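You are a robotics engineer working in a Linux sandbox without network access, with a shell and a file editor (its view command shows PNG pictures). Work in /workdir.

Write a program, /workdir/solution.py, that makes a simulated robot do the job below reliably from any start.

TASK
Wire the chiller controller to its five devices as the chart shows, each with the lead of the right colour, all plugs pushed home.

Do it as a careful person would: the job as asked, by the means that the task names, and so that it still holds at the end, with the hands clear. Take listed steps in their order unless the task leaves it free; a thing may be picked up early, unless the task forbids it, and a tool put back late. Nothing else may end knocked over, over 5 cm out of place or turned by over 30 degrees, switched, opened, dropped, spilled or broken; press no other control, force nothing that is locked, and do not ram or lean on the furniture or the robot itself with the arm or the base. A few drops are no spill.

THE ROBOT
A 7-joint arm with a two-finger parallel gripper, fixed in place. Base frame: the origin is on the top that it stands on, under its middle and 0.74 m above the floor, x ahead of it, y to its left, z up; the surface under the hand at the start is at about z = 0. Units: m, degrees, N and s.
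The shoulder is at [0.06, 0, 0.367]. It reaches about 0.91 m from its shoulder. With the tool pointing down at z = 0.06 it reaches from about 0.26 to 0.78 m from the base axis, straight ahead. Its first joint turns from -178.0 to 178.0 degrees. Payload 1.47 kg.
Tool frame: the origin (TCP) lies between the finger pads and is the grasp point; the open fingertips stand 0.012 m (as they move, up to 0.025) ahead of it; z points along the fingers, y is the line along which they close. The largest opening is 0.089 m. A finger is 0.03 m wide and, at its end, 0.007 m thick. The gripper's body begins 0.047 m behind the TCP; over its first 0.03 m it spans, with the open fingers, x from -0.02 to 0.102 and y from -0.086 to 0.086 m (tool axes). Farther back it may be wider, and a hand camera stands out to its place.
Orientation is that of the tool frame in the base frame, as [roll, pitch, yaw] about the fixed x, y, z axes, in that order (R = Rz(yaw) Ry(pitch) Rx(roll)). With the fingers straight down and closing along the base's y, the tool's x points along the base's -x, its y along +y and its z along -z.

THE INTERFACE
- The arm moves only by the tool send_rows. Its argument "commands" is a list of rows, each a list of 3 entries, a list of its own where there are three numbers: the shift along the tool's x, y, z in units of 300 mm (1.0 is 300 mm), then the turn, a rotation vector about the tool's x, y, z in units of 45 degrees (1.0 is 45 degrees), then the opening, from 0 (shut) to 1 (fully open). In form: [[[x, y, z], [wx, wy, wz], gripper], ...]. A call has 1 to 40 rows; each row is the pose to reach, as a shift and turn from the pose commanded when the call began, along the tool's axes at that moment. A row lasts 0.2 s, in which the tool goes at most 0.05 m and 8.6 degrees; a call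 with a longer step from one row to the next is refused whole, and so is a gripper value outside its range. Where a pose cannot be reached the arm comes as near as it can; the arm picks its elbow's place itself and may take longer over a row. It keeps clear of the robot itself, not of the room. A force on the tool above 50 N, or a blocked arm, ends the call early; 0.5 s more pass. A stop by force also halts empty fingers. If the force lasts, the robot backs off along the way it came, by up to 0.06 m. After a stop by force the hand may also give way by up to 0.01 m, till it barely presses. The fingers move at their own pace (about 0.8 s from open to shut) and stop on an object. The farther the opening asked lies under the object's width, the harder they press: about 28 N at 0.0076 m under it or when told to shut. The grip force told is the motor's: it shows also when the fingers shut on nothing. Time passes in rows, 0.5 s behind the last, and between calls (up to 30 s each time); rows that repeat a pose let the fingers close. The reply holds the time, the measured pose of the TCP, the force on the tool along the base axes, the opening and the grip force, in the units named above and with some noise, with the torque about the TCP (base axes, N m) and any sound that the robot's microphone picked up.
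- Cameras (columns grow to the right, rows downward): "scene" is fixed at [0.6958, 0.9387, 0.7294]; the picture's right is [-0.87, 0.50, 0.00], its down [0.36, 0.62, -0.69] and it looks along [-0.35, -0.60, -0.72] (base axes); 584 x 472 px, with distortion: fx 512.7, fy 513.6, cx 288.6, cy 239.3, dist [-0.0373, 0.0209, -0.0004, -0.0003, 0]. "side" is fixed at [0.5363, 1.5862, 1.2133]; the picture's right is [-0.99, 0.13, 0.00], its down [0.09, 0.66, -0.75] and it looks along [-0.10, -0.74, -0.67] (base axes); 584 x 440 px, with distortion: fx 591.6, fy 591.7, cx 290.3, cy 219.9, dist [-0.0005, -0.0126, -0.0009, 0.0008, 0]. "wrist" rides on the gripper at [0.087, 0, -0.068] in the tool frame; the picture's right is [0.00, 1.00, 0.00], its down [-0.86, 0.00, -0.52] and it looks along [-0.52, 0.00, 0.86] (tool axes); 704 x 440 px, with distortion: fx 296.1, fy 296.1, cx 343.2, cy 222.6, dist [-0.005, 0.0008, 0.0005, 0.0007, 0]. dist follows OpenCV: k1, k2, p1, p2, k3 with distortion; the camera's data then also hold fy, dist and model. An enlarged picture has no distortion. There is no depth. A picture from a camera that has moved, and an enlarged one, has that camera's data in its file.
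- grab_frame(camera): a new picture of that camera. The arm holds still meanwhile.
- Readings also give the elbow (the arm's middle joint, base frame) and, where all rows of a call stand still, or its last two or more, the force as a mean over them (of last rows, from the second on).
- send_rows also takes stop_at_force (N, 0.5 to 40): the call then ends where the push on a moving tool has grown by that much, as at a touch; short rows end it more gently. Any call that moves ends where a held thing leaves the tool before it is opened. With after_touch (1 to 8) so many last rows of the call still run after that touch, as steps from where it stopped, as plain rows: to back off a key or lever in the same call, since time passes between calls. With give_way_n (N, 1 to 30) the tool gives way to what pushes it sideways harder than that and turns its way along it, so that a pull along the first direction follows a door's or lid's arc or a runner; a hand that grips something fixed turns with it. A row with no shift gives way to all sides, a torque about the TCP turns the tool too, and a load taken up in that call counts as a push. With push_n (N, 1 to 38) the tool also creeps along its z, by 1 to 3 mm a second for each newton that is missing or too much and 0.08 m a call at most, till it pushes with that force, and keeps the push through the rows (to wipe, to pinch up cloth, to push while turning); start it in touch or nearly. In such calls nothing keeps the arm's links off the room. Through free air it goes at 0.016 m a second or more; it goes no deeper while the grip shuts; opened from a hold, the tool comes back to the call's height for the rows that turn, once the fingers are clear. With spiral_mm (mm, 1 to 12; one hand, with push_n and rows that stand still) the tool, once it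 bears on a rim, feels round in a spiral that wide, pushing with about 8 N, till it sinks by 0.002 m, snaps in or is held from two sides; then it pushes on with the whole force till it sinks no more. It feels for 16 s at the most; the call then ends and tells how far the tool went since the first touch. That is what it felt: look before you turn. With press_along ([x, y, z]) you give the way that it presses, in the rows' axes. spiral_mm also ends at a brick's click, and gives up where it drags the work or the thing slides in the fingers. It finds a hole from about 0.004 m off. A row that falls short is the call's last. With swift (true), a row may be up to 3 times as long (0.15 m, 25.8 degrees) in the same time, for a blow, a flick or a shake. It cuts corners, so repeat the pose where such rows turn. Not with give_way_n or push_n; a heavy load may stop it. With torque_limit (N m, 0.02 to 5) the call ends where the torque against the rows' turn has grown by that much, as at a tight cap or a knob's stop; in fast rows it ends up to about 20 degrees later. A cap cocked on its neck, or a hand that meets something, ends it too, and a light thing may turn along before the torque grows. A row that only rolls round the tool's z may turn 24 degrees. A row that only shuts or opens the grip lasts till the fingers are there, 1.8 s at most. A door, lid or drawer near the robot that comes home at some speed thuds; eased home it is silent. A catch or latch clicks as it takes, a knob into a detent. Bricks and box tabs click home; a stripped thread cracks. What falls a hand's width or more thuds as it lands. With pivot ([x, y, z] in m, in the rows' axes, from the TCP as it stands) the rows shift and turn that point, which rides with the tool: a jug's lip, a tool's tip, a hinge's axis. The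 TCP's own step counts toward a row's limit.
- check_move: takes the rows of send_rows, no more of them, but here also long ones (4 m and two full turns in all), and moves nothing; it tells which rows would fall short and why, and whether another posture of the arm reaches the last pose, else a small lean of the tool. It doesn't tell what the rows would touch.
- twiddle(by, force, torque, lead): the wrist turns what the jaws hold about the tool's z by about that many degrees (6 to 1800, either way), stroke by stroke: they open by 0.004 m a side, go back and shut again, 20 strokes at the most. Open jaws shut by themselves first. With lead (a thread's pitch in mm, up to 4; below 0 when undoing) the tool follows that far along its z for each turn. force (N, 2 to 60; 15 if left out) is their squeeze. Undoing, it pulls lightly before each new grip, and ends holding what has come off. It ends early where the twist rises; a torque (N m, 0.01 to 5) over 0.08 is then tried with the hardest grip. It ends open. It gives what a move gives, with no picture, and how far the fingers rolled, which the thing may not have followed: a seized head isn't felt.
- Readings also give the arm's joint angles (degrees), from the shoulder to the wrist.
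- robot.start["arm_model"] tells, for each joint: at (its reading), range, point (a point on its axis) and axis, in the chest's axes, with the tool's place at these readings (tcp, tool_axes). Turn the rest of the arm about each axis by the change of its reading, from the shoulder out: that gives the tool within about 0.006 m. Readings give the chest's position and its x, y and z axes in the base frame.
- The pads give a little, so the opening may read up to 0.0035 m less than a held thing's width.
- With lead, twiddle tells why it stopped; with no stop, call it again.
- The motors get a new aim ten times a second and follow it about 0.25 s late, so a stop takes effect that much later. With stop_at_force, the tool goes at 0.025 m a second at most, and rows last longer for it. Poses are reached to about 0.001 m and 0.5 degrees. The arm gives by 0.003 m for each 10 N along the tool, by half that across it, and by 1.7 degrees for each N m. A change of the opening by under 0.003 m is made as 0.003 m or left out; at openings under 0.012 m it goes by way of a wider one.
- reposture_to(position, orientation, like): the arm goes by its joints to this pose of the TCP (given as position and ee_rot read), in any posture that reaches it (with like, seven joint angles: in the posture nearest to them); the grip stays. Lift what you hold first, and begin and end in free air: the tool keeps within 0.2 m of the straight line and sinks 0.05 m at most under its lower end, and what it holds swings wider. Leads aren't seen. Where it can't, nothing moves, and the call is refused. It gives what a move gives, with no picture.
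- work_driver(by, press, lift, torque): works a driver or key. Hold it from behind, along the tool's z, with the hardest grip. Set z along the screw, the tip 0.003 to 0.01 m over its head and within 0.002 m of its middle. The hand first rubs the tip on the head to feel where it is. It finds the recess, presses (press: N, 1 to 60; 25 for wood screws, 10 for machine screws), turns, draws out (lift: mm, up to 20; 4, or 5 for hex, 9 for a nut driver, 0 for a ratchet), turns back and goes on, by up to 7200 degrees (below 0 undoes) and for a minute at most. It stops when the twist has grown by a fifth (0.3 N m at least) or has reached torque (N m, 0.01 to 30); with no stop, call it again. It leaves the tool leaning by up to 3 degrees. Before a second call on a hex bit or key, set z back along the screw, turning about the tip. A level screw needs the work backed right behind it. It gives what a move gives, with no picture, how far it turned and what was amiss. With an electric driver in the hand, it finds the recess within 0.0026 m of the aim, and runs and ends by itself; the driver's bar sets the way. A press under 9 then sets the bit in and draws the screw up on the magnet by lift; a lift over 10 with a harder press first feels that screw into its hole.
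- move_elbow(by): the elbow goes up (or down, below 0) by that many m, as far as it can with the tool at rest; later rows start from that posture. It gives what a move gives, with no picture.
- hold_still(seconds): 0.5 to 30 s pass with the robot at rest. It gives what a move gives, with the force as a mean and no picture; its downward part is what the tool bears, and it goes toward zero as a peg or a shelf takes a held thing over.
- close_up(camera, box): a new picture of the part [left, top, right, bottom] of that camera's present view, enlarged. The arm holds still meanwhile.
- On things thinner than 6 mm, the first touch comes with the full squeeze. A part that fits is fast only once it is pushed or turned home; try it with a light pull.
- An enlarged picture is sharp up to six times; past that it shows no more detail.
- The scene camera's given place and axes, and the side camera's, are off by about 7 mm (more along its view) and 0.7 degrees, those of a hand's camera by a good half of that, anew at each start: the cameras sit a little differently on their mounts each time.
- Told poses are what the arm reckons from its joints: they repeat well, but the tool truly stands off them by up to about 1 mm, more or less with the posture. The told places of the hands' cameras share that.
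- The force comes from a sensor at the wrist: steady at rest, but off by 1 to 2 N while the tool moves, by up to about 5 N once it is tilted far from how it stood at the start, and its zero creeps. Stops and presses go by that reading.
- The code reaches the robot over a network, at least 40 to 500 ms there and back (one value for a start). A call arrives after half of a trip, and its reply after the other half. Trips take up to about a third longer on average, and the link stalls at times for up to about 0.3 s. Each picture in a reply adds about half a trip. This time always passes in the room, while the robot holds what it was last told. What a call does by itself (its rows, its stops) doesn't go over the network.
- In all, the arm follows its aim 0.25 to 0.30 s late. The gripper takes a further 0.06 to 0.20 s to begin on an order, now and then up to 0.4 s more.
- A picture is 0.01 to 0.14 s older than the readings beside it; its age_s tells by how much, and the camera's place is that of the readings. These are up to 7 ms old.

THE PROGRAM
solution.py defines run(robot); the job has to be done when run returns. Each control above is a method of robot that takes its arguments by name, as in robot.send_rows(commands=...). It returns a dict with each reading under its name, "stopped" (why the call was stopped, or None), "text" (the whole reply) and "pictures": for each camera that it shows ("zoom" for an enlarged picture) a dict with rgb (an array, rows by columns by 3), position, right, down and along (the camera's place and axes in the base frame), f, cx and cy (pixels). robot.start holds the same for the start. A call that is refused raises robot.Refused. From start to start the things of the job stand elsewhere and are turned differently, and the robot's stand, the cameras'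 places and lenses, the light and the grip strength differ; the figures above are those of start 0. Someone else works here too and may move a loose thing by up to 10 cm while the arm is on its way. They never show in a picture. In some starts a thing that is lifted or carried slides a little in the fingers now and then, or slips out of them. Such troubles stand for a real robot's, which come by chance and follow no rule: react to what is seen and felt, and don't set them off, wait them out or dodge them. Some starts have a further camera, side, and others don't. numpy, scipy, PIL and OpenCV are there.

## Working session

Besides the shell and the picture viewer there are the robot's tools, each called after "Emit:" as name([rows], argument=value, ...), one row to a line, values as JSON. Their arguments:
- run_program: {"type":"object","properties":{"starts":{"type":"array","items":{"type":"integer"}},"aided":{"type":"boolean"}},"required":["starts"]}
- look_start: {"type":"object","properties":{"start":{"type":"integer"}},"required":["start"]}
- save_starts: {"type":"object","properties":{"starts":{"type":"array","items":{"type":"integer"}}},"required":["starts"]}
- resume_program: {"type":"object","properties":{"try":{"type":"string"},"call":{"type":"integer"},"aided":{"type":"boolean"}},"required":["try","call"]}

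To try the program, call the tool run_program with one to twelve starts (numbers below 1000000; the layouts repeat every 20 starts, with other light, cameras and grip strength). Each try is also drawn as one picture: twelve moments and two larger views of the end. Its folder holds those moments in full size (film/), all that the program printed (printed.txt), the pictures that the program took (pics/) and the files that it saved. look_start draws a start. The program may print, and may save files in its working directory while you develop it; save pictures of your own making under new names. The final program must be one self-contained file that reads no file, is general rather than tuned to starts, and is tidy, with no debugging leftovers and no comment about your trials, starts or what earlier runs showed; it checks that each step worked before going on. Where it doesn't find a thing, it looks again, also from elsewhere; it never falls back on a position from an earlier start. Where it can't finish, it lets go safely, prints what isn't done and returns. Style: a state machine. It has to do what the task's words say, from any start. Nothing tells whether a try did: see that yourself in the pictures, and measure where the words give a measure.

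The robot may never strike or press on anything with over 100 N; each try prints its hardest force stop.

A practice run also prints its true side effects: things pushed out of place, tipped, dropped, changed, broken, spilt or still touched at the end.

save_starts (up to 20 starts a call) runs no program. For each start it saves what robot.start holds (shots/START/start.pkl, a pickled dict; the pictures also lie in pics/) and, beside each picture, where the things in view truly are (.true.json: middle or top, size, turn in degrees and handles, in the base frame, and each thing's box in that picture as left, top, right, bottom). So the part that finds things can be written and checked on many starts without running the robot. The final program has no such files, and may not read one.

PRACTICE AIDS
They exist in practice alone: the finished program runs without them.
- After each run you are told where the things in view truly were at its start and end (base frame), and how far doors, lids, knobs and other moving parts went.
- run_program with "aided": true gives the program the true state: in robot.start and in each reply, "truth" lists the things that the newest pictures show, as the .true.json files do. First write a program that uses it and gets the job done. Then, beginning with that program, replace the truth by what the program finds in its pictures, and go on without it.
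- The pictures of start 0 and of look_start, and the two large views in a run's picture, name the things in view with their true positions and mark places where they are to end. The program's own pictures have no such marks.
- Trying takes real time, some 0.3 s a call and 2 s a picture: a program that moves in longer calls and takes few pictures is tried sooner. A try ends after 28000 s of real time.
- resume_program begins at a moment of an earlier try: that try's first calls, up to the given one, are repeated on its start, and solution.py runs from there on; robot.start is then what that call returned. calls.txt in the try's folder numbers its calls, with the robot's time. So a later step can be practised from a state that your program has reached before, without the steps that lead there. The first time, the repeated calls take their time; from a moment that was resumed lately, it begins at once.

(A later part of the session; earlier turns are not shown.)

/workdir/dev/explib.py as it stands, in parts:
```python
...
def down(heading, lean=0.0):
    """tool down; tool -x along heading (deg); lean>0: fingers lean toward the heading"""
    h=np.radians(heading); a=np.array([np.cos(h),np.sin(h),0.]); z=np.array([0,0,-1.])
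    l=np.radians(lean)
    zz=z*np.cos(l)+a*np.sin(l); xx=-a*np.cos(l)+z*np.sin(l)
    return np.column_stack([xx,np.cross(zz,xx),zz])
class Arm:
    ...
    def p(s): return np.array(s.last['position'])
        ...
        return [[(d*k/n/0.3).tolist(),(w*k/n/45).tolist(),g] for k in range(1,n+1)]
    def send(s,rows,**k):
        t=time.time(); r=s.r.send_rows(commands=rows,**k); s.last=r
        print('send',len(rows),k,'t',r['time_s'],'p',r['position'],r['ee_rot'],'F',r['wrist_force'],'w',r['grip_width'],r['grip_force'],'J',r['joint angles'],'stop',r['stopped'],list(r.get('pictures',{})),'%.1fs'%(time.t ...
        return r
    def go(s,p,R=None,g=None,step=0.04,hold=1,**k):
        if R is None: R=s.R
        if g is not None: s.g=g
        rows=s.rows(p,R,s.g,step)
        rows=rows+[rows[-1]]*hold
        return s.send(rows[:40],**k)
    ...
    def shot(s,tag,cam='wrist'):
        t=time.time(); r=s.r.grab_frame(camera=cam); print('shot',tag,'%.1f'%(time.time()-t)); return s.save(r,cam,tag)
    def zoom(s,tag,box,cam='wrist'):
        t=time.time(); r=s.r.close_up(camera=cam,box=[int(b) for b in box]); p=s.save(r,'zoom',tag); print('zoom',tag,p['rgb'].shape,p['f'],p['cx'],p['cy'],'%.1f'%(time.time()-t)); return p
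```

Emit:
run_program(starts=[0])

```text
start 0: the program ran to its end; ended at 5 s after 13 calls; force stops 0; side effects: none; picture: runs/002_start0/film.png
truly, at the start (base frame, m): red lead middle [0.359, 0.308, 0.003]; red plug middle [0.502, 0.475, 0.007], turned -40.0 degrees; red plug middle [0.216, 0.141, 0.007], turned -40.0 degrees; blue lead middle [0.307, 0.444, 0.003]; blue plug middle [0.473, 0.588, 0.007], turned 130.0 degrees; blue plug middle [0.141, 0.3, 0.007], turned -49.0 degrees; black lead middle [0.46, 0.384, 0.003]; black plug middle [0.617, 0.538, 0.007], turned -46.0 degrees; black plug middle [0.302, 0.232, 0.007], turned 133.0 degrees; green lead middle [0.327, 0.409, 0.003]; green plug middle [0.492, 0.554, 0.007], turned -49.0 degrees; green plug middle [0.161, 0.265, 0.007], turned 131.0 degrees; yellow lead middle [0.426, 0.446, 0.003]; yellow plug middle [0.581, 0.601, 0.007], turned 135.0 degrees; yellow plug middle [0.271, 0.29, 0.007], turned -45.0 degrees; wiring chart middle [0.664, 0.102, 0.133], turned -130.0 degrees
truly, at the end (base frame, m): red lead middle [0.359, 0.308, 0.003]; red plug middle [0.502, 0.475, 0.007], turned -40.0 degrees; red plug middle [0.216, 0.141, 0.007], turned -40.0 degrees; blue lead middle [0.307, 0.444, 0.003]; blue plug middle [0.473, 0.588, 0.007], turned 130.0 degrees; blue plug middle [0.141, 0.3, 0.007], turned -49.0 degrees; black lead middle [0.46, 0.384, 0.003]; black plug middle [0.617, 0.538, 0.007], turned -46.0 degrees; black plug middle [0.302, 0.232, 0.007], turned 133.0 degrees; green lead middle [0.327, 0.409, 0.003]; green plug middle [0.492, 0.554, 0.007], turned -49.0 degrees; green plug middle [0.161, 0.265, 0.007], turned 131.0 degrees; yellow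 lead middle [0.426, 0.446, 0.003]; yellow plug middle [0.581, 0.601, 0.007], turned 135.0 degrees; yellow plug middle [0.271, 0.29, 0.007], turned -45.0 degrees; wiring chart middle [0.664, 0.102, 0.133], turned -130.0 degrees
/workdir/runs/002_start0 ['.link', 'solution.py', 'printed.txt', 'pics'] True
['Refused', 'start']
send 8 {} t 2.4 p [0.3993, 0.2997, 0.2997] [179.9, -0.2, 130.1] F [-0.3, -0.3, -0.2] w 0.0888 0.1 J [99.3, -2.8, -57.2, 123.4, -2.6, 58.1, -86.6] stop None [] 1.1s
time_s: 2.4
position: [0.3993, 0.2997, 0.2997]
ee_rot: [179.9, -0.2, 130.1]
wrist_force: [-0.3, -0.3, -0.2]
wrist_torque: [0.06, -0.05, 0.0]
grip_width: 0.0888
grip_force: 0.1
joint angles: [99.3, -2.8, -57.2, 123.4, -2.6, 58.1, -86.6]
elbow: [0.101, 0.021, 0.6611]
joints allow a turn about the tool's z of: [260.0, -130.0]
chest position: [0.0001, -0.0001, 0.367]
chest axes: [[1.0, 0.0, 0.0], [0.0, 1.0, 0.0], [0.0, 0.0, 1.0]]
{'stopped': None, 'time_s': 2.4, 'position': [0.3993, 0.2997, 0.2997], 'ee_rot': [179.9, -0.2, 130.1], 'wrist_force': [-0.3, -0.3, -0.2], 'wrist_torque': [0.06, -0.05, 0.0], 'grip_width': 0.0888, 'grip_force': 0.1, 'joint angles': [99.3, -2.8, -57.2, 123.4, -2.6, 58.1, -86.6], 'elbow': [0.101, 0.021, 0.6611], "joints allow a turn about the tool's z of": [260.0, -130.0], 'chest position': [0.0001, -0.0001, 0.367], 'chest axes': [[1.0, 0.0, 0.0], [0.0, 1.0, 0.0], [0.0, 0.0, 1.0]]}
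shot a0 0.6
taken
zoom a0z (442, 704, 3) 293.8 344.1 223.7 0.4
zoom a0z2 (442, 704, 3) 589.4 334.9 446.1 0.7
send 6 {} t 4.5 p [0.431, 0.329, 0.119] [-179.9, 15.1, 129.7] F [0.5, 0.5, 0.2] w 0.0888 0.0 J [91.0, 36.1, -45.4, 120.7, 16.9, 36.7, -92.8] stop None [] 0.8s
shot a1 0.5
zoom a1z (442, 704, 3) 590.1 334.9 326.2 0.4
zoom a1z2 (442, 704, 3) 1304.6 322.2 541.2 0.4
zoom s0 (475, 584, 3) 1869.0 652.6 253.1 0.4
zoom s1 (475, 584, 3) 2674.3 651.8 -577.8 0.4
would fall short: row 1 (row 1: the arm is stretched; short by 0.226 m and 0.0 degrees; no clear posture reaches the last pose from here)
{'stopped': None, 'text': 'every row is in reach', 'every row is in reach': '', 'pictures': {}}
```

```bash
cd /workdir; ls -R runs/002_start0; cat runs/002_start0/calls.txt; cat > dev/mont.py <<'EOF'
import sys,pickle,cv2,numpy as np
def load(f):
    if f.endswith('.pkl'): return pickle.load(open(f,'rb'))['rgb'][...,::-1]
    return cv2.imread(f)
def mont(ims,cols,out,names=None,scale=1):
    ims=[cv2.resize(np.ascontiguousarray(i),None,fx=scale,fy=scale,interpolation=cv2.INTER_AREA if scale<1 else cv2.INTER_CUBIC) for i in ims]
    H=max(i.shape[0] for i in ims); W=max(i.shape[1] for i in ims)
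    rows=(len(ims)+cols-1)//cols
    m=np.zeros((rows*H,cols*W,3),np.uint8)
    for k,i in enumerate(ims):
        i=i.copy()
        if names: cv2.putText(i,names[k],(4,16),0,0.5,(255,0,255),1)
        m[k//cols*H:k//cols*H+i.shape[0],k%cols*W:k%cols*W+i.shape[1]]=i
    cv2.imwrite(out,m)
if __name__=='__main__':
    fs=sys.argv[4:]
    mont([load(f) for f in fs],int(sys.argv[2]),sys.argv[1],[f.split('/')[-1] for f in fs],float(sys.argv[3]))
EOF
cd runs/002_start0; python3 ../../dev/mont.py ../../tmp/m.png 2 1 a0.pkl a0z2.pkl a1.pkl a1z.pkl s0.pkl s1.pkl
```

```text
runs/002_start0:
a0.pkl
a0z.pkl
a0z2.pkl
a1.pkl
a1z.pkl
a1z2.pkl
calls.txt
film
film.png
pics
printed.txt
s0.pkl
s1.pkl
solution.py

runs/002_start0/film:
00_0s.png
01_0s.png
02_0s.png
03_5s.png
04_5s.png
05_5s.png
06_5s.png
07_5s.png
08_5s.png
09_5s.png
10_5s.png
11_5s.png

runs/002_start0/pics:
000_scene.json
000_scene.png
000_side.json
000_side.png
000_wrist.json
000_wrist.png
002_wrist.json
002_wrist.png
003_wrist.json
003_wrist.png
004_zoom.json
004_zoom.png
005_zoom.json
005_zoom.png
007_wrist.json
007_wrist.png
008_zoom.json
008_zoom.png
009_zoom.json
009_zoom.png
010_zoom.json
010_zoom.png
011_zoom.json
011_zoom.png
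1 2.4 s send_rows
2 2.4 s grab_frame
3 2.5 s grab_frame
4 2.6 s close_up
5 2.7 s close_up
6 4.5 s send_rows
7 4.6 s grab_frame
8 4.7 s close_up
9 4.8 s close_up
10 4.8 s close_up
11 4.9 s close_up
12 5.0 s check_move
13 5.1 s check_move
```

View /workdir/tmp/m.png

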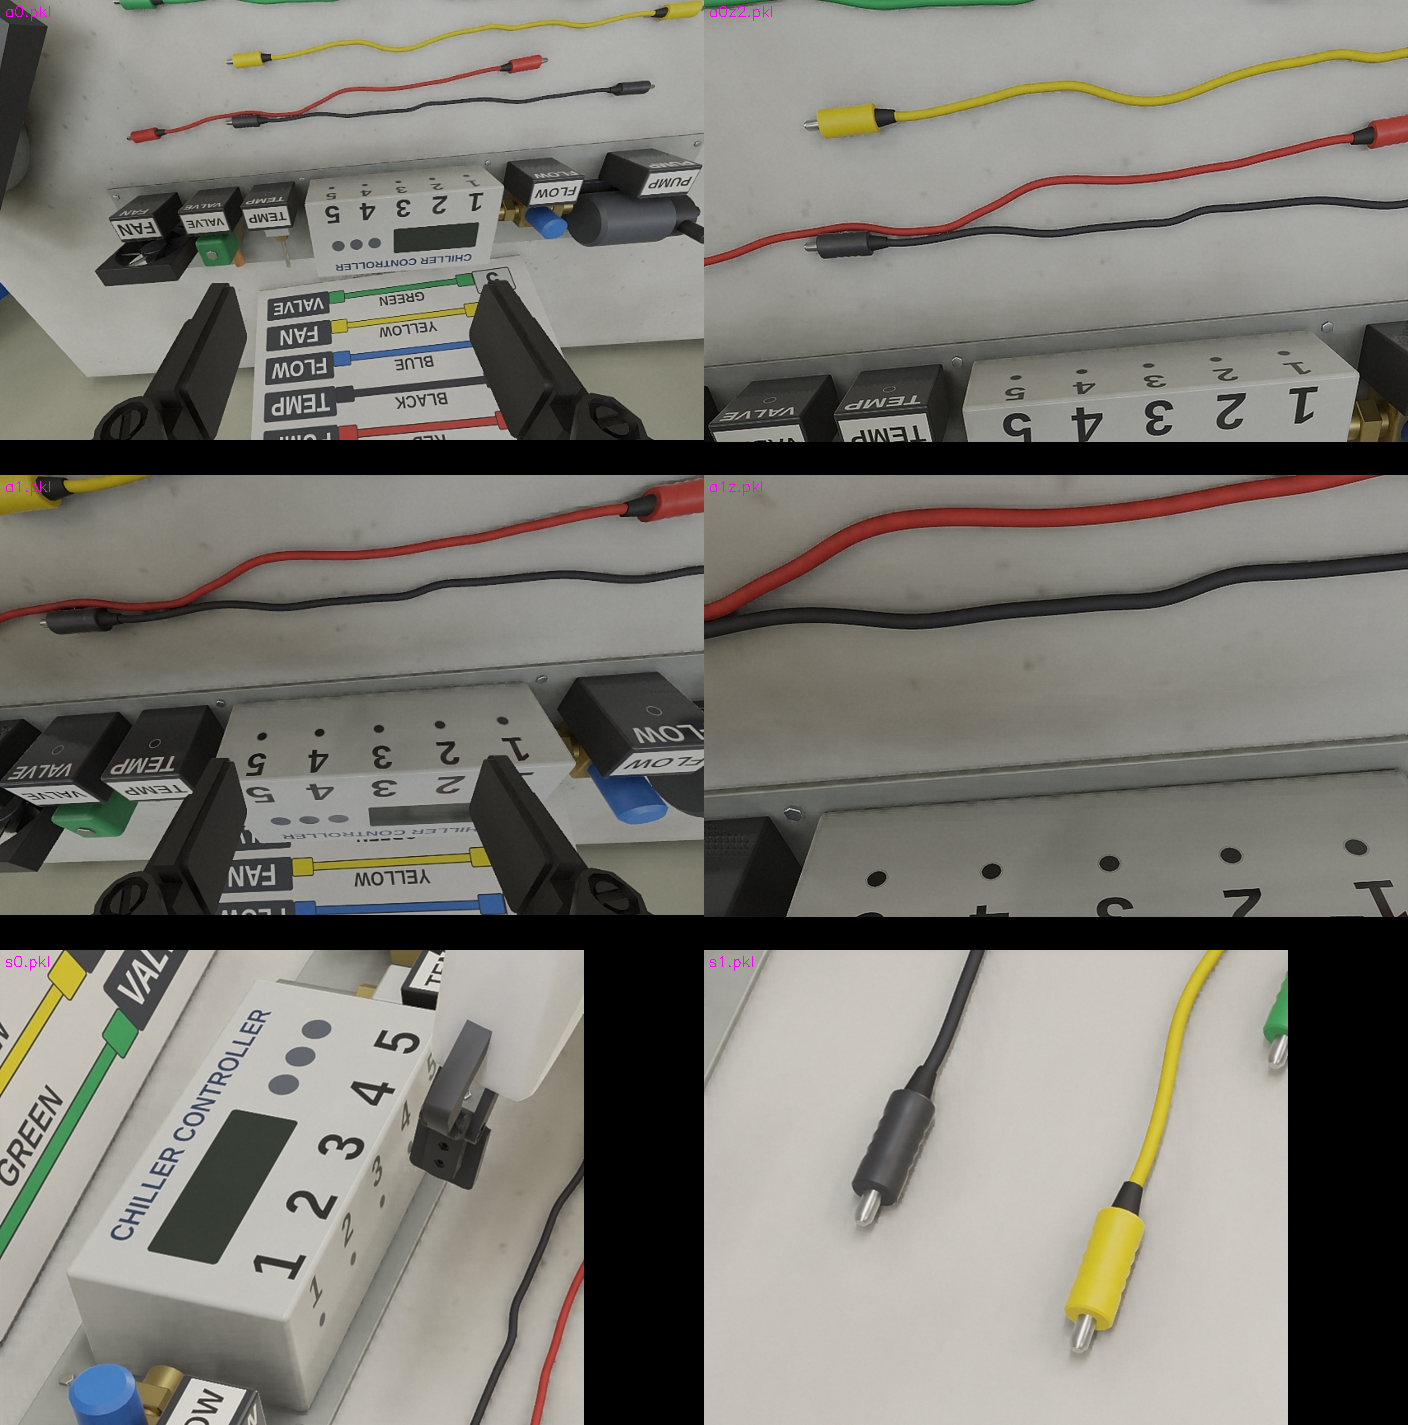

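```bash
cd /workdir; cat > dev/geo.py <<'EOF'
import numpy as np,pickle,cv2
def load(f): return pickle.load(open(f,'rb'))
def ray(p,u,v):
    x=(u-p['cx'])/p['f']; y=(v-p['cy'])/p.get('fy',p['f'])
    if 'dist' in p:
        x,y=cv2.undistortPoints(np.array([[[x,y]]],float),np.eye(3),np.array(p['dist'],float))[0,0]
    d=x*np.array(p['right'])+y*np.array(p['down'])+np.array(p['along']); return np.array(p['position']),d/np.linalg.norm(d)
def tri(rays):
    A=sum(np.eye(3)-np.outer(d,d) for o,d in rays); b=sum((np.eye(3)-np.outer(d,d))@o for o,d in rays)
    X=np.linalg.solve(A,b); return X,[np.linalg.norm(np.cross(X-o,d)) for o,d in rays]
def onz(p,u,v,z):
    o,d=ray(p,u,v); return o+d*(z-o[2])/d[2]
def proj(p,X):
    d=np.asarray(X)-p['position']; x=d@p['right']/(d@p['along']); y=d@p['down']/(d@p['along'])
    if 'dist' in p:
        k1,k2,p1,p2,k3=p['dist']; r=x*x+y*y; f=1+k1*r+k2*r*r
        x,y=x*f+2*p1*x*y+p2*(r+2*x*x),y*f+p1*(r+2*y*y)+2*p2*x*y
    return np.stack([p['cx']+p['f']*x,p['cy']+p.get('fy',p['f'])*y],-1)
EOF
cd dev; python3 -c "
from geo import *
np.set_printoptions(precision=4,suppress=True)
D='../runs/002_start0/'
a=load(D+'a0z2.pkl'); b=load(D+'a1z.pkl'); c=load(D+'a1.pkl'); d=load(D+'a0.pkl')
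print({k:v for k,v in a.items() if k!='rgb'})
for (u,v),(u2,v2) in zip([(1016,378),(1082,371),(1149,365),(1216,359),(1284,353)],[(876,878),(991,871),(1109,863),(1231,855),(1356,847)]):
    print(tri([ray(a,u-704,v),ray(b,u2-704,v2-475)]))
print(tri([ray(a,889-704,389),ray(c,155,743-475)]))
print(tri([ray(a,770-704,400),ray(c,58,749-475)]))
for uv in [(545,172),(655,165),(148,205)]: print(onz(d,*uv,0.03))
print('plate',onz(d,108,189,0.002),onz(d,700,134,0.002))
s=pickle.load(open('../shots/0/start.pkl','rb'))['pictures']['scene']
for uv in [(401,95),(520,193),(668,150),(539,60)]: print('stand',onz(s,uv[0]/1.5,uv[1]/1.5,0.1))
print(onz(s,520/1.5,219/1.5,0.07))
print('pole',onz(s,634/1.5,138/1.5,0.11))
for uv in [(57,641),(192,680),(418,207)]: print('plate',onz(s,uv[0]/1.5,uv[1]/1.5,0.002))
for uv in [(568,700),(640,190),(245,100)]: print('table',onz(s,uv[0]/1.5,uv[1]/1.5,0.0))
"
```

```text
{'position': array([0.3437, 0.3658, 0.367 ]), 'right': array([0.7646, 0.6445, 0.0024]), 'down': array([ 0.5514, -0.656 ,  0.5153]), 'along': array([ 0.3337, -0.3927, -0.857 ]), 'f': 589.4, 'cx': 334.9, 'cy': 446.1, 'age_s': 0.109, 'tcp': array([0.3993, 0.2997, 0.2997]), 'R': array([[-0.6441,  0.7649, -0.0009],
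       [ 0.7649,  0.6441,  0.0038],
       [ 0.0035,  0.0017, -1.    ]]), 'grip': 0.0888}
(array([0.429 , 0.244 , 0.0405]), [np.float64(0.0002508672326509376), np.float64(0.00025086723265094993)])
(array([0.4564, 0.2732, 0.0412]), [np.float64(0.00011710480185071828), np.float64(0.00011710480185077891)])
(array([0.4843, 0.3016, 0.0409]), [np.float64(0.00032015354116434825), np.float64(0.00032015354116437513)])
(array([0.5123, 0.3299, 0.0404]), [np.float64(0.0002181415982887806), np.float64(0.00021814159828877086)])
(array([0.5404, 0.3582, 0.0401]), [np.float64(0.00028172189220312585), np.float64(0.0002817218922032942)])
(array([0.3747, 0.1885, 0.0406]), [np.float64(0.00011529206654930425), np.float64(0.00011529206654943147)])
(array([0.3225, 0.135 , 0.0407]), [np.float64(8.187808362402123e-05), np.float64(8.187808362408374e-05)])
[0.6156 0.4225 0.03  ]
[0.7082 0.5124 0.03  ]
[0.2661 0.0698 0.03  ]
plate [0.2088 0.0344 0.002 ] [0.7387 0.5769 0.002 ]
stand [ 0.1253 -0.1536  0.1   ]
stand [0.1172 0.1906 0.1   ]
stand [-0.1492  0.2083  0.1   ]
stand [-0.1575 -0.1452  0.1   ]
[0.1272 0.2094 0.07  ]
pole [-0.1137  0.1669  0.11  ]
plate [0.8545 0.479  0.002 ]
plate [0.7513 0.5815 0.002 ]
plate [0.1934 0.0241 0.002 ]
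table [0.4549 0.7734 0.    ]
table [-0.155   0.1648  0.    ]
table [ 0.3087 -0.4644  0.    ]
```

```bash
cd /workdir; cat > dev/kin.py <<'EOF'
import numpy as np,pickle
from scipy.spatial.transform import Rotation as Rot
class Kin:
    def __init__(s,m):
        s.at=np.array(m['at']); s.P=np.array(m['point'])+[0,0,0.367]; s.A=np.array(m['axis']); s.A/=np.linalg.norm(s.A,axis=1)[:,None]
        s.t=np.array(m['tcp'])+[0,0,0.367]; s.R=np.array(m['tool_axes']).T; s.rng=np.array(m['range'])
    def fk(s,q):
        R=np.eye(3); t=np.zeros(3); ps=[]; ax=[]
        for i in range(7):
            ps.append(R@s.P[i]+t); ax.append(R@s.A[i])
            r=Rot.from_rotvec(s.A[i]*np.radians(q[i]-s.at[i])).as_matrix()
            t=t+R@(s.P[i]-r@s.P[i]); R=R@r
        return R@s.t+t,R@s.R,np.array(ps),np.array(ax)
EOF
cd dev; python3 -c "
from kin import *
np.set_printoptions(precision=4,suppress=True)
for st in [0,6]:
  d=pickle.load(open(f'../shots/{st}/start.pkl','rb')); k=Kin(d['arm_model'])
  print(d['arm_model']['range'])
  for x in k.fk(np.zeros(7)): print(x)
print(k.fk([99.3, -2.8, -57.2, 123.4, -2.6, 58.1, -86.6])[:2])
for s in range(20): print(s,pickle.load(open(f'../shots/{s}/start.pkl','rb'))['joint angles'])
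"
cd ..; cat > dev/e2.py <<'EOF'
O=np.array([0.4843,0.3016,0]); X=np.array([-0.698,-0.716,0]); Y=np.array([0.716,-0.698,0]); Z=np.array([0,0,1.]); H=-44.3
def W(x,y,z): return O+x*X+y*Y+z*Z
def roll(R,deg): return Rot.from_rotvec(Y*np.radians(deg)).as_matrix()@R
def run(robot):
    a=Arm(robot)
    a.go([0.40,0.30,0.30],down(-50))
    k=0
    for x,y,z,h,l,ro in [(0,-0.03,0.22,0,-15,0),(0,-0.05,0.11,0,0,0),(0,-0.05,0.10,30,10,0),(0,-0.05,0.10,-30,10,0),(0,-0.05,0.10,0,20,0),(0,-0.04,0.1,0,0,25),(0,-0.04,0.1,0,0,-25),(0.0,-0.04,0.07,0,0,0),
        (0.12,-0.04,0.07,0,0,0),(0.19,-0.04,0.07,0,0,0),(0.26,-0.04,0.07,0,0,0),(0.2,-0.06,0.11,0,10,0),(0.2,0.0,0.22,0,-15,0),(-0.1,-0.04,0.2,0,0,0),(-0.12,-0.04,0.07,0,0,0),(-0.18,-0.04,0.08,0,0,15),(-0.25,-0.04,0.08,0,0,35),(-0.22,-0.07,0.12,0,10,35),(-0.2,0,0.2,0,-15,35)]:
        a.go(W(x,y,z),roll(down(H+h,l),ro),hold=3)
        a.shot(f'v{k:02d}'); a.zoom(f'z{k:02d}',[120,100,570,382]); k+=1
EOF
cat dev/explib.py dev/e2.py > solution.py; sed -i 's/^    def send(s,rows,\*\*k):/    def send(s,rows,**k):/' solution.py
python3 - <<'EOF'
import re
s=open('/workdir/dev/explib.py').read()
s=s.replace("import numpy as np,","import builtins\ndef log(*a):\n    with open('log.txt','a') as f: builtins.print(*a,file=f)\nimport numpy as np,").replace("print('send'","log('send'").replace("print('shot'","log('shot'").replace("print('zoom'","log('zoom'")
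open('/workdir/dev/explib.py','w').write(s)
EOF
cat dev/explib.py dev/e2.py > solution.py
```

```text
[[-175.0, 175.0], [-116.0, 118.0], [-175.0, 175.0], [-3.0, 181.0], [-175.0, 175.0], [-95.0, 178.0], [-175.0, 175.0]]
[-0.0411 -0.      1.2493]
[[-1.     -0.0001 -0.0001]
 [ 0.0001 -1.     -0.    ]
 [-0.0001 -0.      1.    ]]
[[ 0.06    0.      0.367 ]
 [ 0.06    0.      0.367 ]
 [ 0.06   -0.      0.6601]
 [ 0.1124  0.      0.66  ]
 [ 0.0349  0.0001  1.0025]
 [ 0.0349  0.0001  1.0025]
 [-0.0411 -0.      1.0995]]
[[ 0.      0.      1.    ]
 [ 0.      1.      0.    ]
 [-0.0001 -0.      1.    ]
 [-0.0001  1.      0.    ]
 [-0.0001  0.      1.    ]
 [ 0.      1.      0.    ]
 [-0.0001 -0.      1.    ]]
[[-175.0, 175.0], [-116.0, 118.0], [-175.0, 175.0], [-3.0, 181.0], [-175.0, 175.0], [-95.0, 178.0], [-175.0, 175.0]]
[-0.0411 -0.      1.2493]
[[-1.      0.0001 -0.0001]
 [-0.0001 -1.     -0.0001]
 [-0.0001 -0.0001  1.    ]]
[[ 0.06    0.      0.367 ]
 [ 0.06    0.      0.367 ]
 [ 0.06   -0.      0.6601]
 [ 0.1125  0.0001  0.6601]
 [ 0.035  -0.      1.0025]
 [ 0.035  -0.      1.0025]
 [-0.0411 -0.      1.0995]]
[[ 0.      0.      1.    ]
 [ 0.0001  1.      0.    ]
 [-0.0001 -0.      1.    ]
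 [-0.      1.     -0.    ]
 [-0.0001 -0.0001  1.    ]
 [-0.0001  1.      0.    ]
 [-0.0001 -0.0001  1.    ]]
(array([0.399 , 0.3   , 0.2994]), array([[-0.6441,  0.7649, -0.0012],
       [ 0.7649,  0.6441,  0.0025],
       [ 0.0026,  0.0007, -1.    ]]))
0 [85.1, -32.6, -71.6, 133.6, -35.1, 62.8, -145.6]
1 [51.6, -29.1, 6.1, 136.8, 3.1, 72.2, -124.1]
2 [76.4, 3.6, 5.8, 109.1, -0.4, 67.3, -97.6]
3 [65.1, -24.5, 6.2, 134.8, 2.8, 69.5, -110.2]
4 [58.2, -28.7, -24.4, 133.8, -11.8, 72.9, -139.8]
5 [38.9, -12.0, -1.9, 123.9, -0.5, 68.1, -142.8]
6 [-98.3, 7.0, -3.7, 106.0, 0.5, 67.0, 77.8]
7 [60.4, -14.1, -28.3, 125.9, -7.4, 66.8, -144.2]
8 [42.6, -3.1, 7.6, 120.9, 0.4, 62.3, -130.0]
9 [55.6, -36.4, -26.0, 139.7, -15.7, 74.4, -141.6]
10 [73.7, -15.3, 6.3, 141.5, 2.1, 53.9, -101.5]
11 [82.5, 60.9, -110.9, 127.6, 54.8, 87.2, 130.3]
12 [33.2, 2.6, 7.0, 116.9, -0.3, 60.5, -139.6]
13 [-69.4, 7.0, -2.6, 113.5, 0.4, 59.5, 108.0]
14 [55.9, -6.2, 7.2, 118.4, 0.8, 67.7, -117.3]
15 [-103.2, -54.2, 71.6, 129.3, 51.4, 80.0, 124.8]
16 [66.8, -16.9, 6.7, 135.3, 2.2, 61.6, -107.9]
17 [66.9, -21.7, 6.4, 143.6, 2.8, 58.1, -108.6]
18 [54.6, 0.8, 5.7, 112.7, -0.1, 66.4, -119.7]
19 [42.5, 3.1, 7.2, 106.1, -0.5, 70.8, -130.1]
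```

Emit:
run_program(starts=[0])

```text
start 0: the program ran to its end; ended at 42 s after 58 calls; force stops 0; side effects: none; picture: runs/003_start0/film.png
truly, at the start (base frame, m): red lead middle [0.359, 0.308, 0.003]; red plug middle [0.502, 0.475, 0.007], turned -40.0 degrees; red plug middle [0.216, 0.141, 0.007], turned -40.0 degrees; blue lead middle [0.307, 0.444, 0.003]; blue plug middle [0.473, 0.588, 0.007], turned 130.0 degrees; blue plug middle [0.141, 0.3, 0.007], turned -49.0 degrees; black lead middle [0.46, 0.384, 0.003]; black plug middle [0.617, 0.538, 0.007], turned -46.0 degrees; black plug middle [0.302, 0.232, 0.007], turned 133.0 degrees; green lead middle [0.327, 0.409, 0.003]; green plug middle [0.492, 0.554, 0.007], turned -49.0 degrees; green plug middle [0.161, 0.265, 0.007], turned 131.0 degrees; yellow lead middle [0.426, 0.446, 0.003]; yellow plug middle [0.581, 0.601, 0.007], turned 135.0 degrees; yellow plug middle [0.271, 0.29, 0.007], turned -45.0 degrees; wiring chart middle [0.664, 0.102, 0.133], turned -130.0 degrees
truly, at the end (base frame, m): red lead middle [0.359, 0.308, 0.003]; red plug middle [0.502, 0.475, 0.007], turned -40.0 degrees; red plug middle [0.216, 0.141, 0.007], turned -40.0 degrees; blue lead middle [0.307, 0.444, 0.003]; blue plug middle [0.473, 0.588, 0.007], turned 130.0 degrees; blue plug middle [0.141, 0.3, 0.007], turned -49.0 degrees; black lead middle [0.46, 0.384, 0.003]; black plug middle [0.617, 0.538, 0.007], turned -46.0 degrees; black plug middle [0.302, 0.232, 0.007], turned 133.0 degrees; green lead middle [0.327, 0.409, 0.003]; green plug middle [0.492, 0.554, 0.007], turned -49.0 degrees; green plug middle [0.161, 0.265, 0.007], turned 131.0 degrees; yellow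 lead middle [0.426, 0.446, 0.003]; yellow plug middle [0.581, 0.601, 0.007], turned 135.0 degrees; yellow plug middle [0.271, 0.29, 0.007], turned -45.0 degrees; wiring chart middle [0.664, 0.102, 0.133], turned -130.0 degrees
```

```bash
cd /workdir/runs/003_start0; grep send log.txt | cut -c1-190; python3 ../../dev/mont.py ../../tmp/m.png 3 0.85 v00.pkl z02.pkl z07.pkl v08.pkl z09.pkl z10.pkl v12.pkl z14.pkl z16.pkl z17.pkl v18.pkl v13.pkl
```

```text
send 8 {} t 2.4 p [0.3997, 0.3, 0.3] [179.8, 0.1, 130.1] F [-0.4, -0.2, -0.1] w 0.0888 0.1 J [100.4, -2.9, -58.2, 123.4, -3.0, 58.1, -86.2] stop None [] 0.9s
send 6 {} t 4.2 p [0.4628, 0.3224, 0.2194] [-179.8, -14.9, 135.7] F [-0.2, -0.6, -0.1] w 0.0888 0.1 J [76.0, 26.4, -48.3, 110.2, 38.7, 62.5, -127.3] stop None [] 0.7s
send 6 {} t 6.1 p [0.4479, 0.3357, 0.1103] [179.9, -0.2, 135.6] F [-0.1, -0.2, 0.1] w 0.0888 0.0 J [84.3, 39.1, -45.4, 116.1, 42.2, 42.4, -123.3] stop None [] 0.7s
send 7 {} t 8.3 p [0.4488, 0.3373, 0.0999] [-180.0, 9.9, 165.6] F [-0.2, 0.2, 0.0] w 0.0888 0.0 J [87.3, 38.6, -43.0, 121.4, 35.2, 28.7, -144.5] stop None [] 0.9s
send 11 {} t 11.3 p [0.4489, 0.3363, 0.1001] [-179.9, 10.1, 105.8] F [0.1, 0.1, 0.0] w 0.0888 0.0 J [93.2, 50.1, -54.2, 110.9, 41.4, 49.3, -88.0] stop None [] 1.2s
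send 7 {} t 13.5 p [0.4479, 0.3367, 0.0994] [180.0, 20.2, 135.6] F [0.0, 0.7, 0.3] w 0.0888 0.0 J [99.8, 50.3, -54.2, 116.5, 32.1, 37.4, -106.1] stop None [] 0.8s
send 8 {} t 15.9 p [0.4558, 0.3299, 0.1003] [154.7, -0.3, 135.7] F [-0.4, -0.2, -0.5] w 0.0888 0.0 J [53.7, 28.9, -5.2, 125.9, 90.5, 1.0, -176.2] stop None [] 0.9s
send 10 {} t 18.8 p [0.4559, 0.3293, 0.1002] [-154.9, 0.0, 135.7] F [-0.1, 0.2, 0.0] w 0.0888 0.1 J [65.8, 52.0, -33.7, 86.3, 23.2, 75.5, -109.7] stop None [] 1.1s
send 7 {} t 20.9 p [0.4556, 0.3293, 0.0696] [-179.9, 0.3, 135.7] F [-0.3, 0.2, -0.2] w 0.0888 0.0 J [71.6, 39.9, -31.7, 115.6, 36.0, 34.5, -120.4] stop None [] 0.9s
send 6 {} t 22.9 p [0.3716, 0.2433, 0.0701] [-179.8, -0.2, 135.6] F [0.0, 0.1, -0.1] w 0.0888 0.0 J [76.5, 25.2, -32.8, 141.3, 39.0, 21.8, -126.4] stop None [] 0.8s
send 5 {} t 24.7 p [0.3229, 0.1932, 0.0696] [179.8, -0.1, 135.8] F [0.0, -0.1, -0.2] w 0.0888 0.0 J [76.9, 16.6, -31.8, 155.2, 40.4, 13.6, -129.2] stop None [] 0.8s
send 5 {} t 26.5 p [0.2747, 0.1435, 0.0705] [180.0, 0.0, 135.9] F [0.0, 0.1, -0.4] w 0.0888 0.0 J [77.0, 8.2, -31.8, 168.0, 40.4, 6.7, -130.5] stop None [] 0.7s
send 5 {} t 28.3 p [0.3023, 0.2004, 0.11] [-179.9, 10.0, 135.7] F [0.2, 0.5, 0.0] w 0.0888 0.1 J [130.6, 14.9, -79.3, 160.6, 15.1, 18.3, -98.6] stop None [] 0.7s
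send 7 {} t 30.5 p [0.3442, 0.1586, 0.2197] [-180.0, -14.8, 135.6] F [-0.1, -0.3, -0.4] w 0.0888 0.0 J [151.6, 20.3, -130.8, 148.5, 34.1, 57.7, -139.4] stop None [] 0.8s
send 11 {} t 33.5 p [0.5254, 0.4009, 0.2003] [-179.9, -0.2, 135.6] F [-0.4, -0.1, -0.2] w 0.0888 0.0 J [175.5, -60.3, -110.5, 85.2, -57.2, 74.8, -65.0] stop None [] 1.1s
send 7 {} t 36.3 p [0.5402, 0.413, 0.0711] [179.7, 0.1, 135.6] F [-0.1, 0.0, -0.1] w 0.0888 0.1 J [175.5, -99.4, -86.7, 79.3, -100.1, 91.2, -61.2] stop None [] 1.1s
send 5 {} t 37.3 p [0.5467, 0.4205, 0.072] [177.2, 0.0, 135.6] F [-0.4, -0.1, -0.2] w 0.0888 0.1 J [175.4, -99.6, -86.8, 79.4, -101.4, 88.8, -61.2] stop None [] 0.4s
send 8 {} t 38.9 p [0.6036, 0.4791, 0.0779] [155.2, 0.1, 135.7] F [-0.4, 0.0, -0.5] w 0.0888 0.1 J [175.3, -101.2, -91.0, 78.1, -113.4, 65.2, -58.7] stop None [] 0.7s
send 5 {} t 40.1 p [0.5949, 0.4954, 0.1033] [149.0, 4.9, 132.0] F [-0.5, 0.4, -0.9] w 0.0888 0.1 J [175.3, -101.1, -90.1, 84.2, -124.8, 67.6, -48.7] stop None [] 0.5s
send 6 {} t 42.0 p [0.6243, 0.4446, 0.1997] [144.1, -12.3, 144.6] F [-0.7, -1.0, -1.1] w 0.0888 0.1 J [161.7, -98.9, -83.8, 87.2, -97.0, 58.1, -73.2] stop None [] 0.8s
```

View /workdir/tmp/m.png

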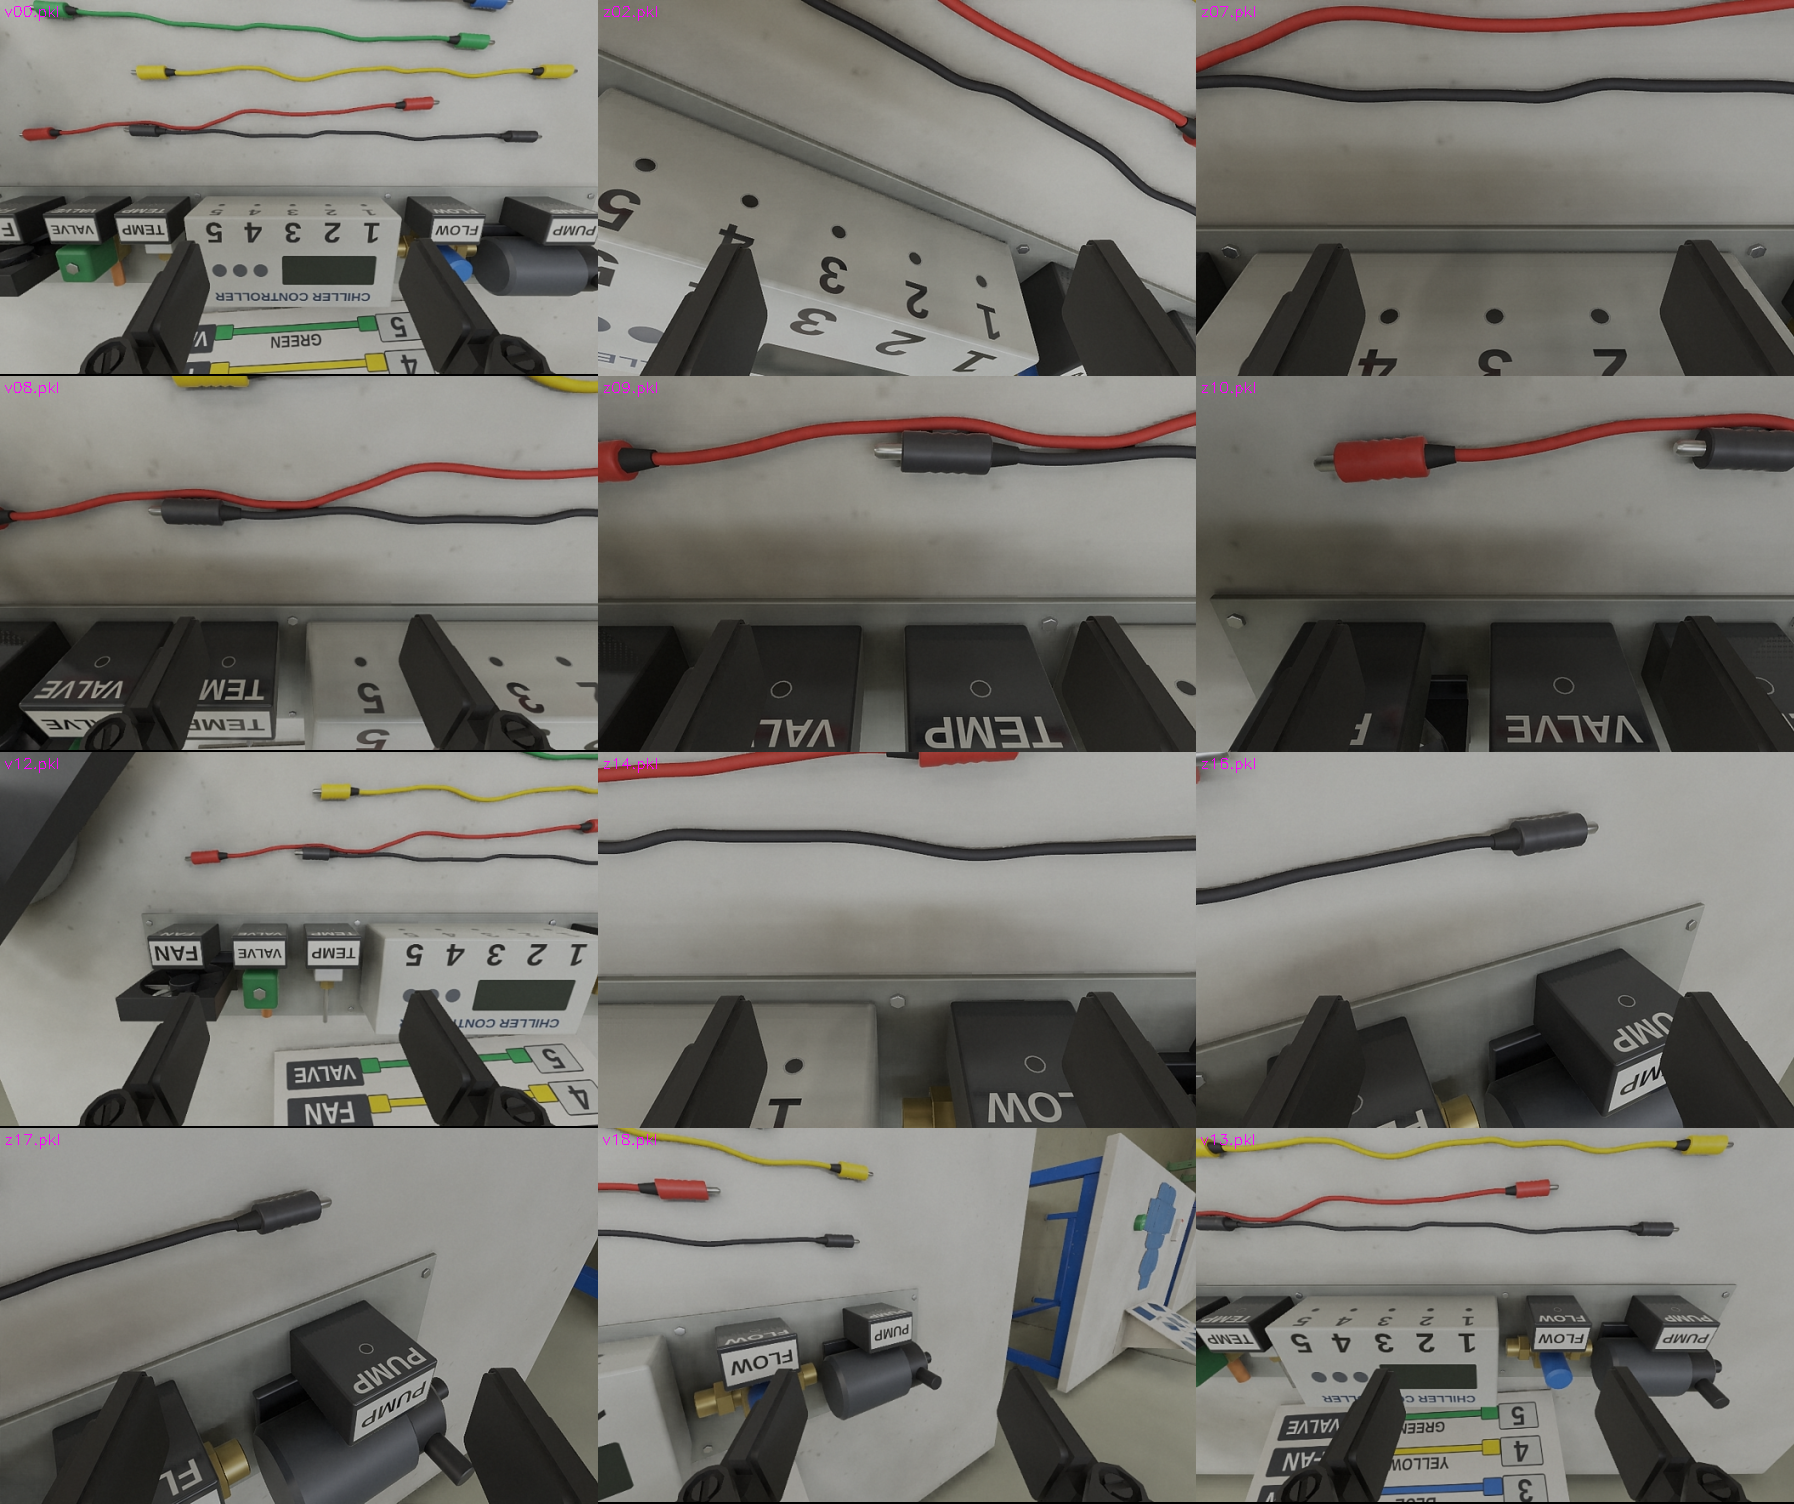

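```bash
cd /workdir/dev; cat > ba0.py <<'EOF'
from geo import *
from mont import mont
from scipy.optimize import least_squares
from scipy.spatial.transform import Rotation as Rot
np.set_printoptions(precision=4,suppress=True,linewidth=150)
O=np.array([0.4843,0.3016,0]); X=np.array([-0.698,-0.716,0]); Y=np.array([0.716,-0.698,0]); Z=np.array([0,0,1.])
D='../runs/003_start0/'
S={'1':-0.08,'2':-.04,'3':0,'4':.04,'5':.08,'TEMP':.158,'VALVE':.232,'FAN':.32,'FLOW':-.172,'PUMP':-.30}
def patch(p,c,half,res,u=X,v=-Z):
    g=np.arange(-half,half+res/2,res); P=c+g[None,:,None]*u+g[:,None,None]*v
    uv=proj(p,P).astype(np.float32)
    return cv2.remap(p['rgb'],uv[...,0],uv[...,1],cv2.INTER_CUBIC)
if __name__=='__main__':
    ims=[];names=[]
    for k,ns in [(1,'1 3 5'),(7,'3'),(9,'TEMP VALVE'),(10,'VALVE'),(11,'VALVE FAN'),(14,'1 FLOW'),(16,'PUMP'),(17,'PUMP'),(8,'TEMP')]:
        p=load(D+f'z{k:02d}.pkl')
        for n in ns.split():
            ims.append(patch(p,O+S[n]*X+0.04*Z,0.015,0.00015)[...,::-1]); names.append(f'{k} {n}')
    mont(ims,7,'../tmp/m.png',names)
EOF
python3 ba0.py
```

```text
(no output)
```

View /workdir/tmp/m.png

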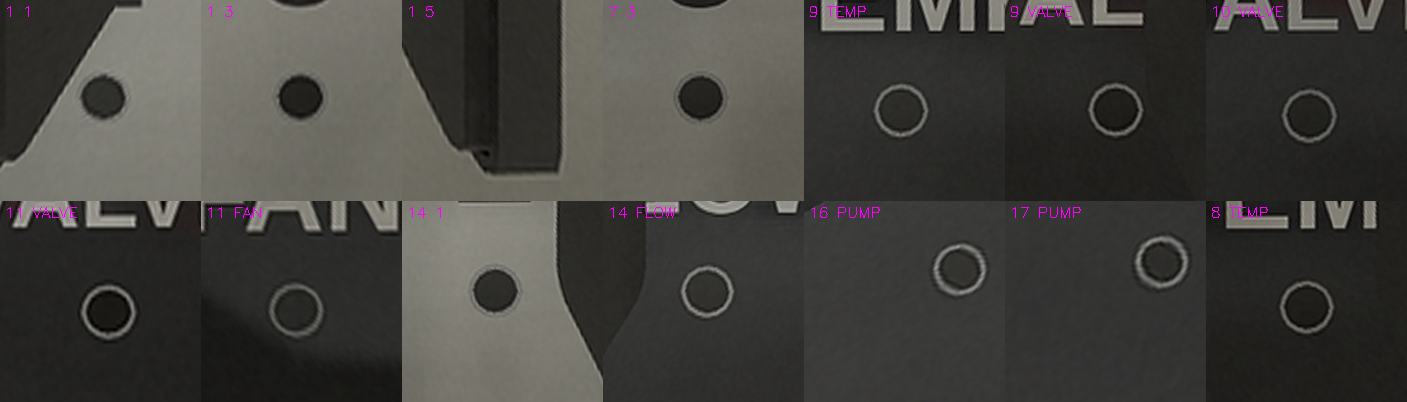

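```bash
cd /workdir/dev; cat > ba1.py <<'EOF'
from ba0 import *
S['PUMP']=-0.292
res=0.00015
def templ(port):
    g=np.arange(-36,37)*res; r=np.hypot(g[None],g[:,None])
    if port: t=np.clip((r-0.0033)/0.0003+.5,0,1)
    else: t=np.exp(-((r-0.00365)/0.0004)**2)
    return t.astype(np.float32)
obs=[]
for k in range(19):
    p=load(D+f'z{k:02d}.pkl')
    if k in (0,12,13,18): continue
    for n in S:
        c=O+S[n]*X+0.04*Z; uv=proj(p,c)
        if not(20<uv[0]<684 and 20<uv[1]<420): continue
        g=patch(p,c,0.015,res).astype(np.float32).mean(2)
        m=cv2.matchTemplate(g,templ(len(n)==1),cv2.TM_CCOEFF_NORMED)
        _,s,_,(x,y)=cv2.minMaxLoc(m)
        if s<(0.9 if len(n)==1 else 0.7) or min(x,y)<1 or max(x,y)>len(m)-2: continue
        dx=.5*(m[y,x-1]-m[y,x+1])/(m[y,x-1]+m[y,x+1]-2*s); dy=.5*(m[y-1,x]-m[y+1,x])/(m[y-1,x]+m[y+1,x]-2*s)
        P=c+X*((x+dx+36)*res-0.015)-Z*((y+dy+36)*res-0.015)
        obs.append((k,n,p,proj(p,P),s))
names=list(S)
def corr(p,e):
    A=np.column_stack([p['right'],p['down'],p['along']]); q=dict(p)
    q['position']=p['position']+A@e[:3]; A=A@Rot.from_rotvec(e[3:6]).as_matrix(); q['right'],q['down'],q['along']=A.T; return q
def f(x):
    r=[]
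    for k,n,p,uv,s in obs:
        P=x[6:].reshape(-1,3)[names.index(n)]; q=corr(p,x[:6])
        r.append((proj(q,P)-uv)*np.linalg.norm(P-p['position'])/p['f']*1000)
    return np.concatenate(r+[x[:3]/0.004*0.2,x[3:6]/0.007*0.2])
x0=np.concatenate([np.zeros(6)]+[O+S[n]*X+0.04*Z for n in names])
r=least_squares(f,x0)
print(r.x[:3]*1000,np.degrees(r.x[3:6]))
P=r.x[6:].reshape(-1,3); u=P[4]-P[0]; u[2]=0; u/=np.linalg.norm(u); v=np.cross(Z,u)
print('O',P[2],'X',u,'H',np.degrees(np.arctan2(v[1],v[0])))
for n,p in zip(names,P): print(n,np.array([(p-P[2])@u,(p-P[2])@v,p[2]]),sum(o[1]==n for o in obs))
for o,e in zip(obs,r.fun.reshape(-1,2)): print(o[0],o[1],'%.2f'%o[4],e.round(2),end=' | ')
print()
for k in range(0,19,3):
    p=load(D+f'z{k:02d}.pkl'); A=np.column_stack([p['right'],p['down'],p['along']])
    print(p['R'].T@(p['position']-p['tcp']),(p['R'].T@A).ravel())
EOF
python3 ba1.py
```

```text
[-4.5442 -0.2339 -0.1086] [-0.0179 -0.2094  0.6588]
O [0.481  0.2971 0.0396] X [-0.7077 -0.7065  0.    ] H -45.04553516540043
1 [-0.0801 -0.      0.0396] 6
2 [-0.04   -0.0001  0.0397] 8
3 [0.     0.     0.0396] 7
4 [0.04   0.0001 0.0395] 6
5 [ 0.08   -0.      0.0396] 7
TEMP [0.158  0.0001 0.0395] 4
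VALVE [0.2331 0.0002 0.0397] 4
FAN [-3.1745 -4.612   3.6554] 1
FLOW [-0.1724  0.0001  0.0395] 3
PUMP [-0.2943 -0.0016  0.0408] 2
1 1 0.90 [0.21 0.11] | 1 2 0.98 [0.14 0.05] | 1 3 0.98 [0.12 0.07] | 1 4 0.98 [0.09 0.1 ] | 2 1 0.98 [ 0.17 -0.28] | 2 2 0.98 [ 0.22 -0.21] | 2 3 0.98 [ 0.24 -0.19] | 2 4 0.99 [ 0.2  -0.14] | 2 5 0.98 [ 0.19 -0.1 ] | 3 1 0.98 [ 0.08 -0.02] | 3 2 0.98 [ 0.05 -0.04] | 3 3 0.98 [ 0.02 -0.08] | 3 4 0.98 [ 0.03 -0.09] | 3 5 0.98 [-0.03 -0.13] | 3 VALVE 0.82 [-0.04 -0.11] | 4 1 0.98 [-0.29 -0.11] | 4 2 0.99 [-0.18 -0.07] | 4 3 0.98 [-0.15 -0.07] | 4 4 0.98 [-0.1  -0.06] | 4 5 0.98 [-0.13 -0.07] | 5 1 0.98 [0.03 0.11] | 5 2 0.98 [0.08 0.1 ] | 5 3 0.98 [0.09 0.11] | 5 5 0.97 [0.1  0.19] | 5 FLOW 0.87 [0.07 0.14] | 6 2 0.94 [-0.01  0.31] | 6 3 0.99 [-0.11  0.22] | 6 4 0.98 [-0.11  0.24] | 6 5 0.98 [-0.19  0.19] | 6 TEMP 0.89 [-0.12  0.21] | 7 2 0.98 [-0.21 -0.03] | 7 3 0.98 [-0.19 -0.04] | 7 4 0.98 [-0.16 -0.01] | 8 5 0.98 [0.02 0.01] | 8 TEMP 0.91 [ 0.05 -0.  ] | 9 TEMP 0.92 [ 0.02 -0.16] | 9 VALVE 0.92 [0.11 0.02] | 10 VALVE 0.92 [0.02 0.04] | 11 5 0.98 [-0.03 -0.09] | 11 TEMP 0.93 [-0.03 -0.08] | 11 VALVE 0.94 [-0.14  0.09] | 11 FAN 0.93 [-0. -0.] | 14 1 0.98 [-0.07  0.12] | 14 FLOW 0.84 [0.06 0.06] | 15 2 0.96 [-0.06 -0.09] | 15 FLOW 0.83 [-0.09 -0.22] | 16 PUMP 0.84 [0.09 0.14] | 17 PUMP 0.84 [-0.1  -0.14] | 
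[ 0.086  -0.0001 -0.0676] [-0.0005 -0.8554 -0.5179  1.0001 -0.0012  0.0009 -0.0013 -0.5179  0.8555]
[ 0.0864  0.     -0.0672] [ 0.0008 -0.8554 -0.5181  1.      0.0001  0.0016 -0.0013 -0.518   0.8554]
[ 0.0861  0.0004 -0.0672] [-0.0005 -0.8555 -0.5178  1.     -0.0006  0.0001 -0.0003 -0.5177  0.8555]
[ 0.0863  0.0002 -0.0676] [ 0.     -0.8557 -0.5175  1.      0.     -0.0002  0.0001 -0.5175  0.8557]
[ 0.0861  0.0001 -0.0676] [ 0.0001 -0.8558 -0.5173  1.      0.0002 -0.0001  0.0002 -0.5174  0.8557]
[ 0.0859  0.0002 -0.0675] [ 0.0004 -0.8556 -0.5178  1.0001 -0.0006  0.0017 -0.0017 -0.5177  0.8555]
[ 0.0858 -0.0002 -0.0676] [ 0.001  -0.8559 -0.5172  1.      0.0007  0.0006 -0.0002 -0.5172  0.8559]
```

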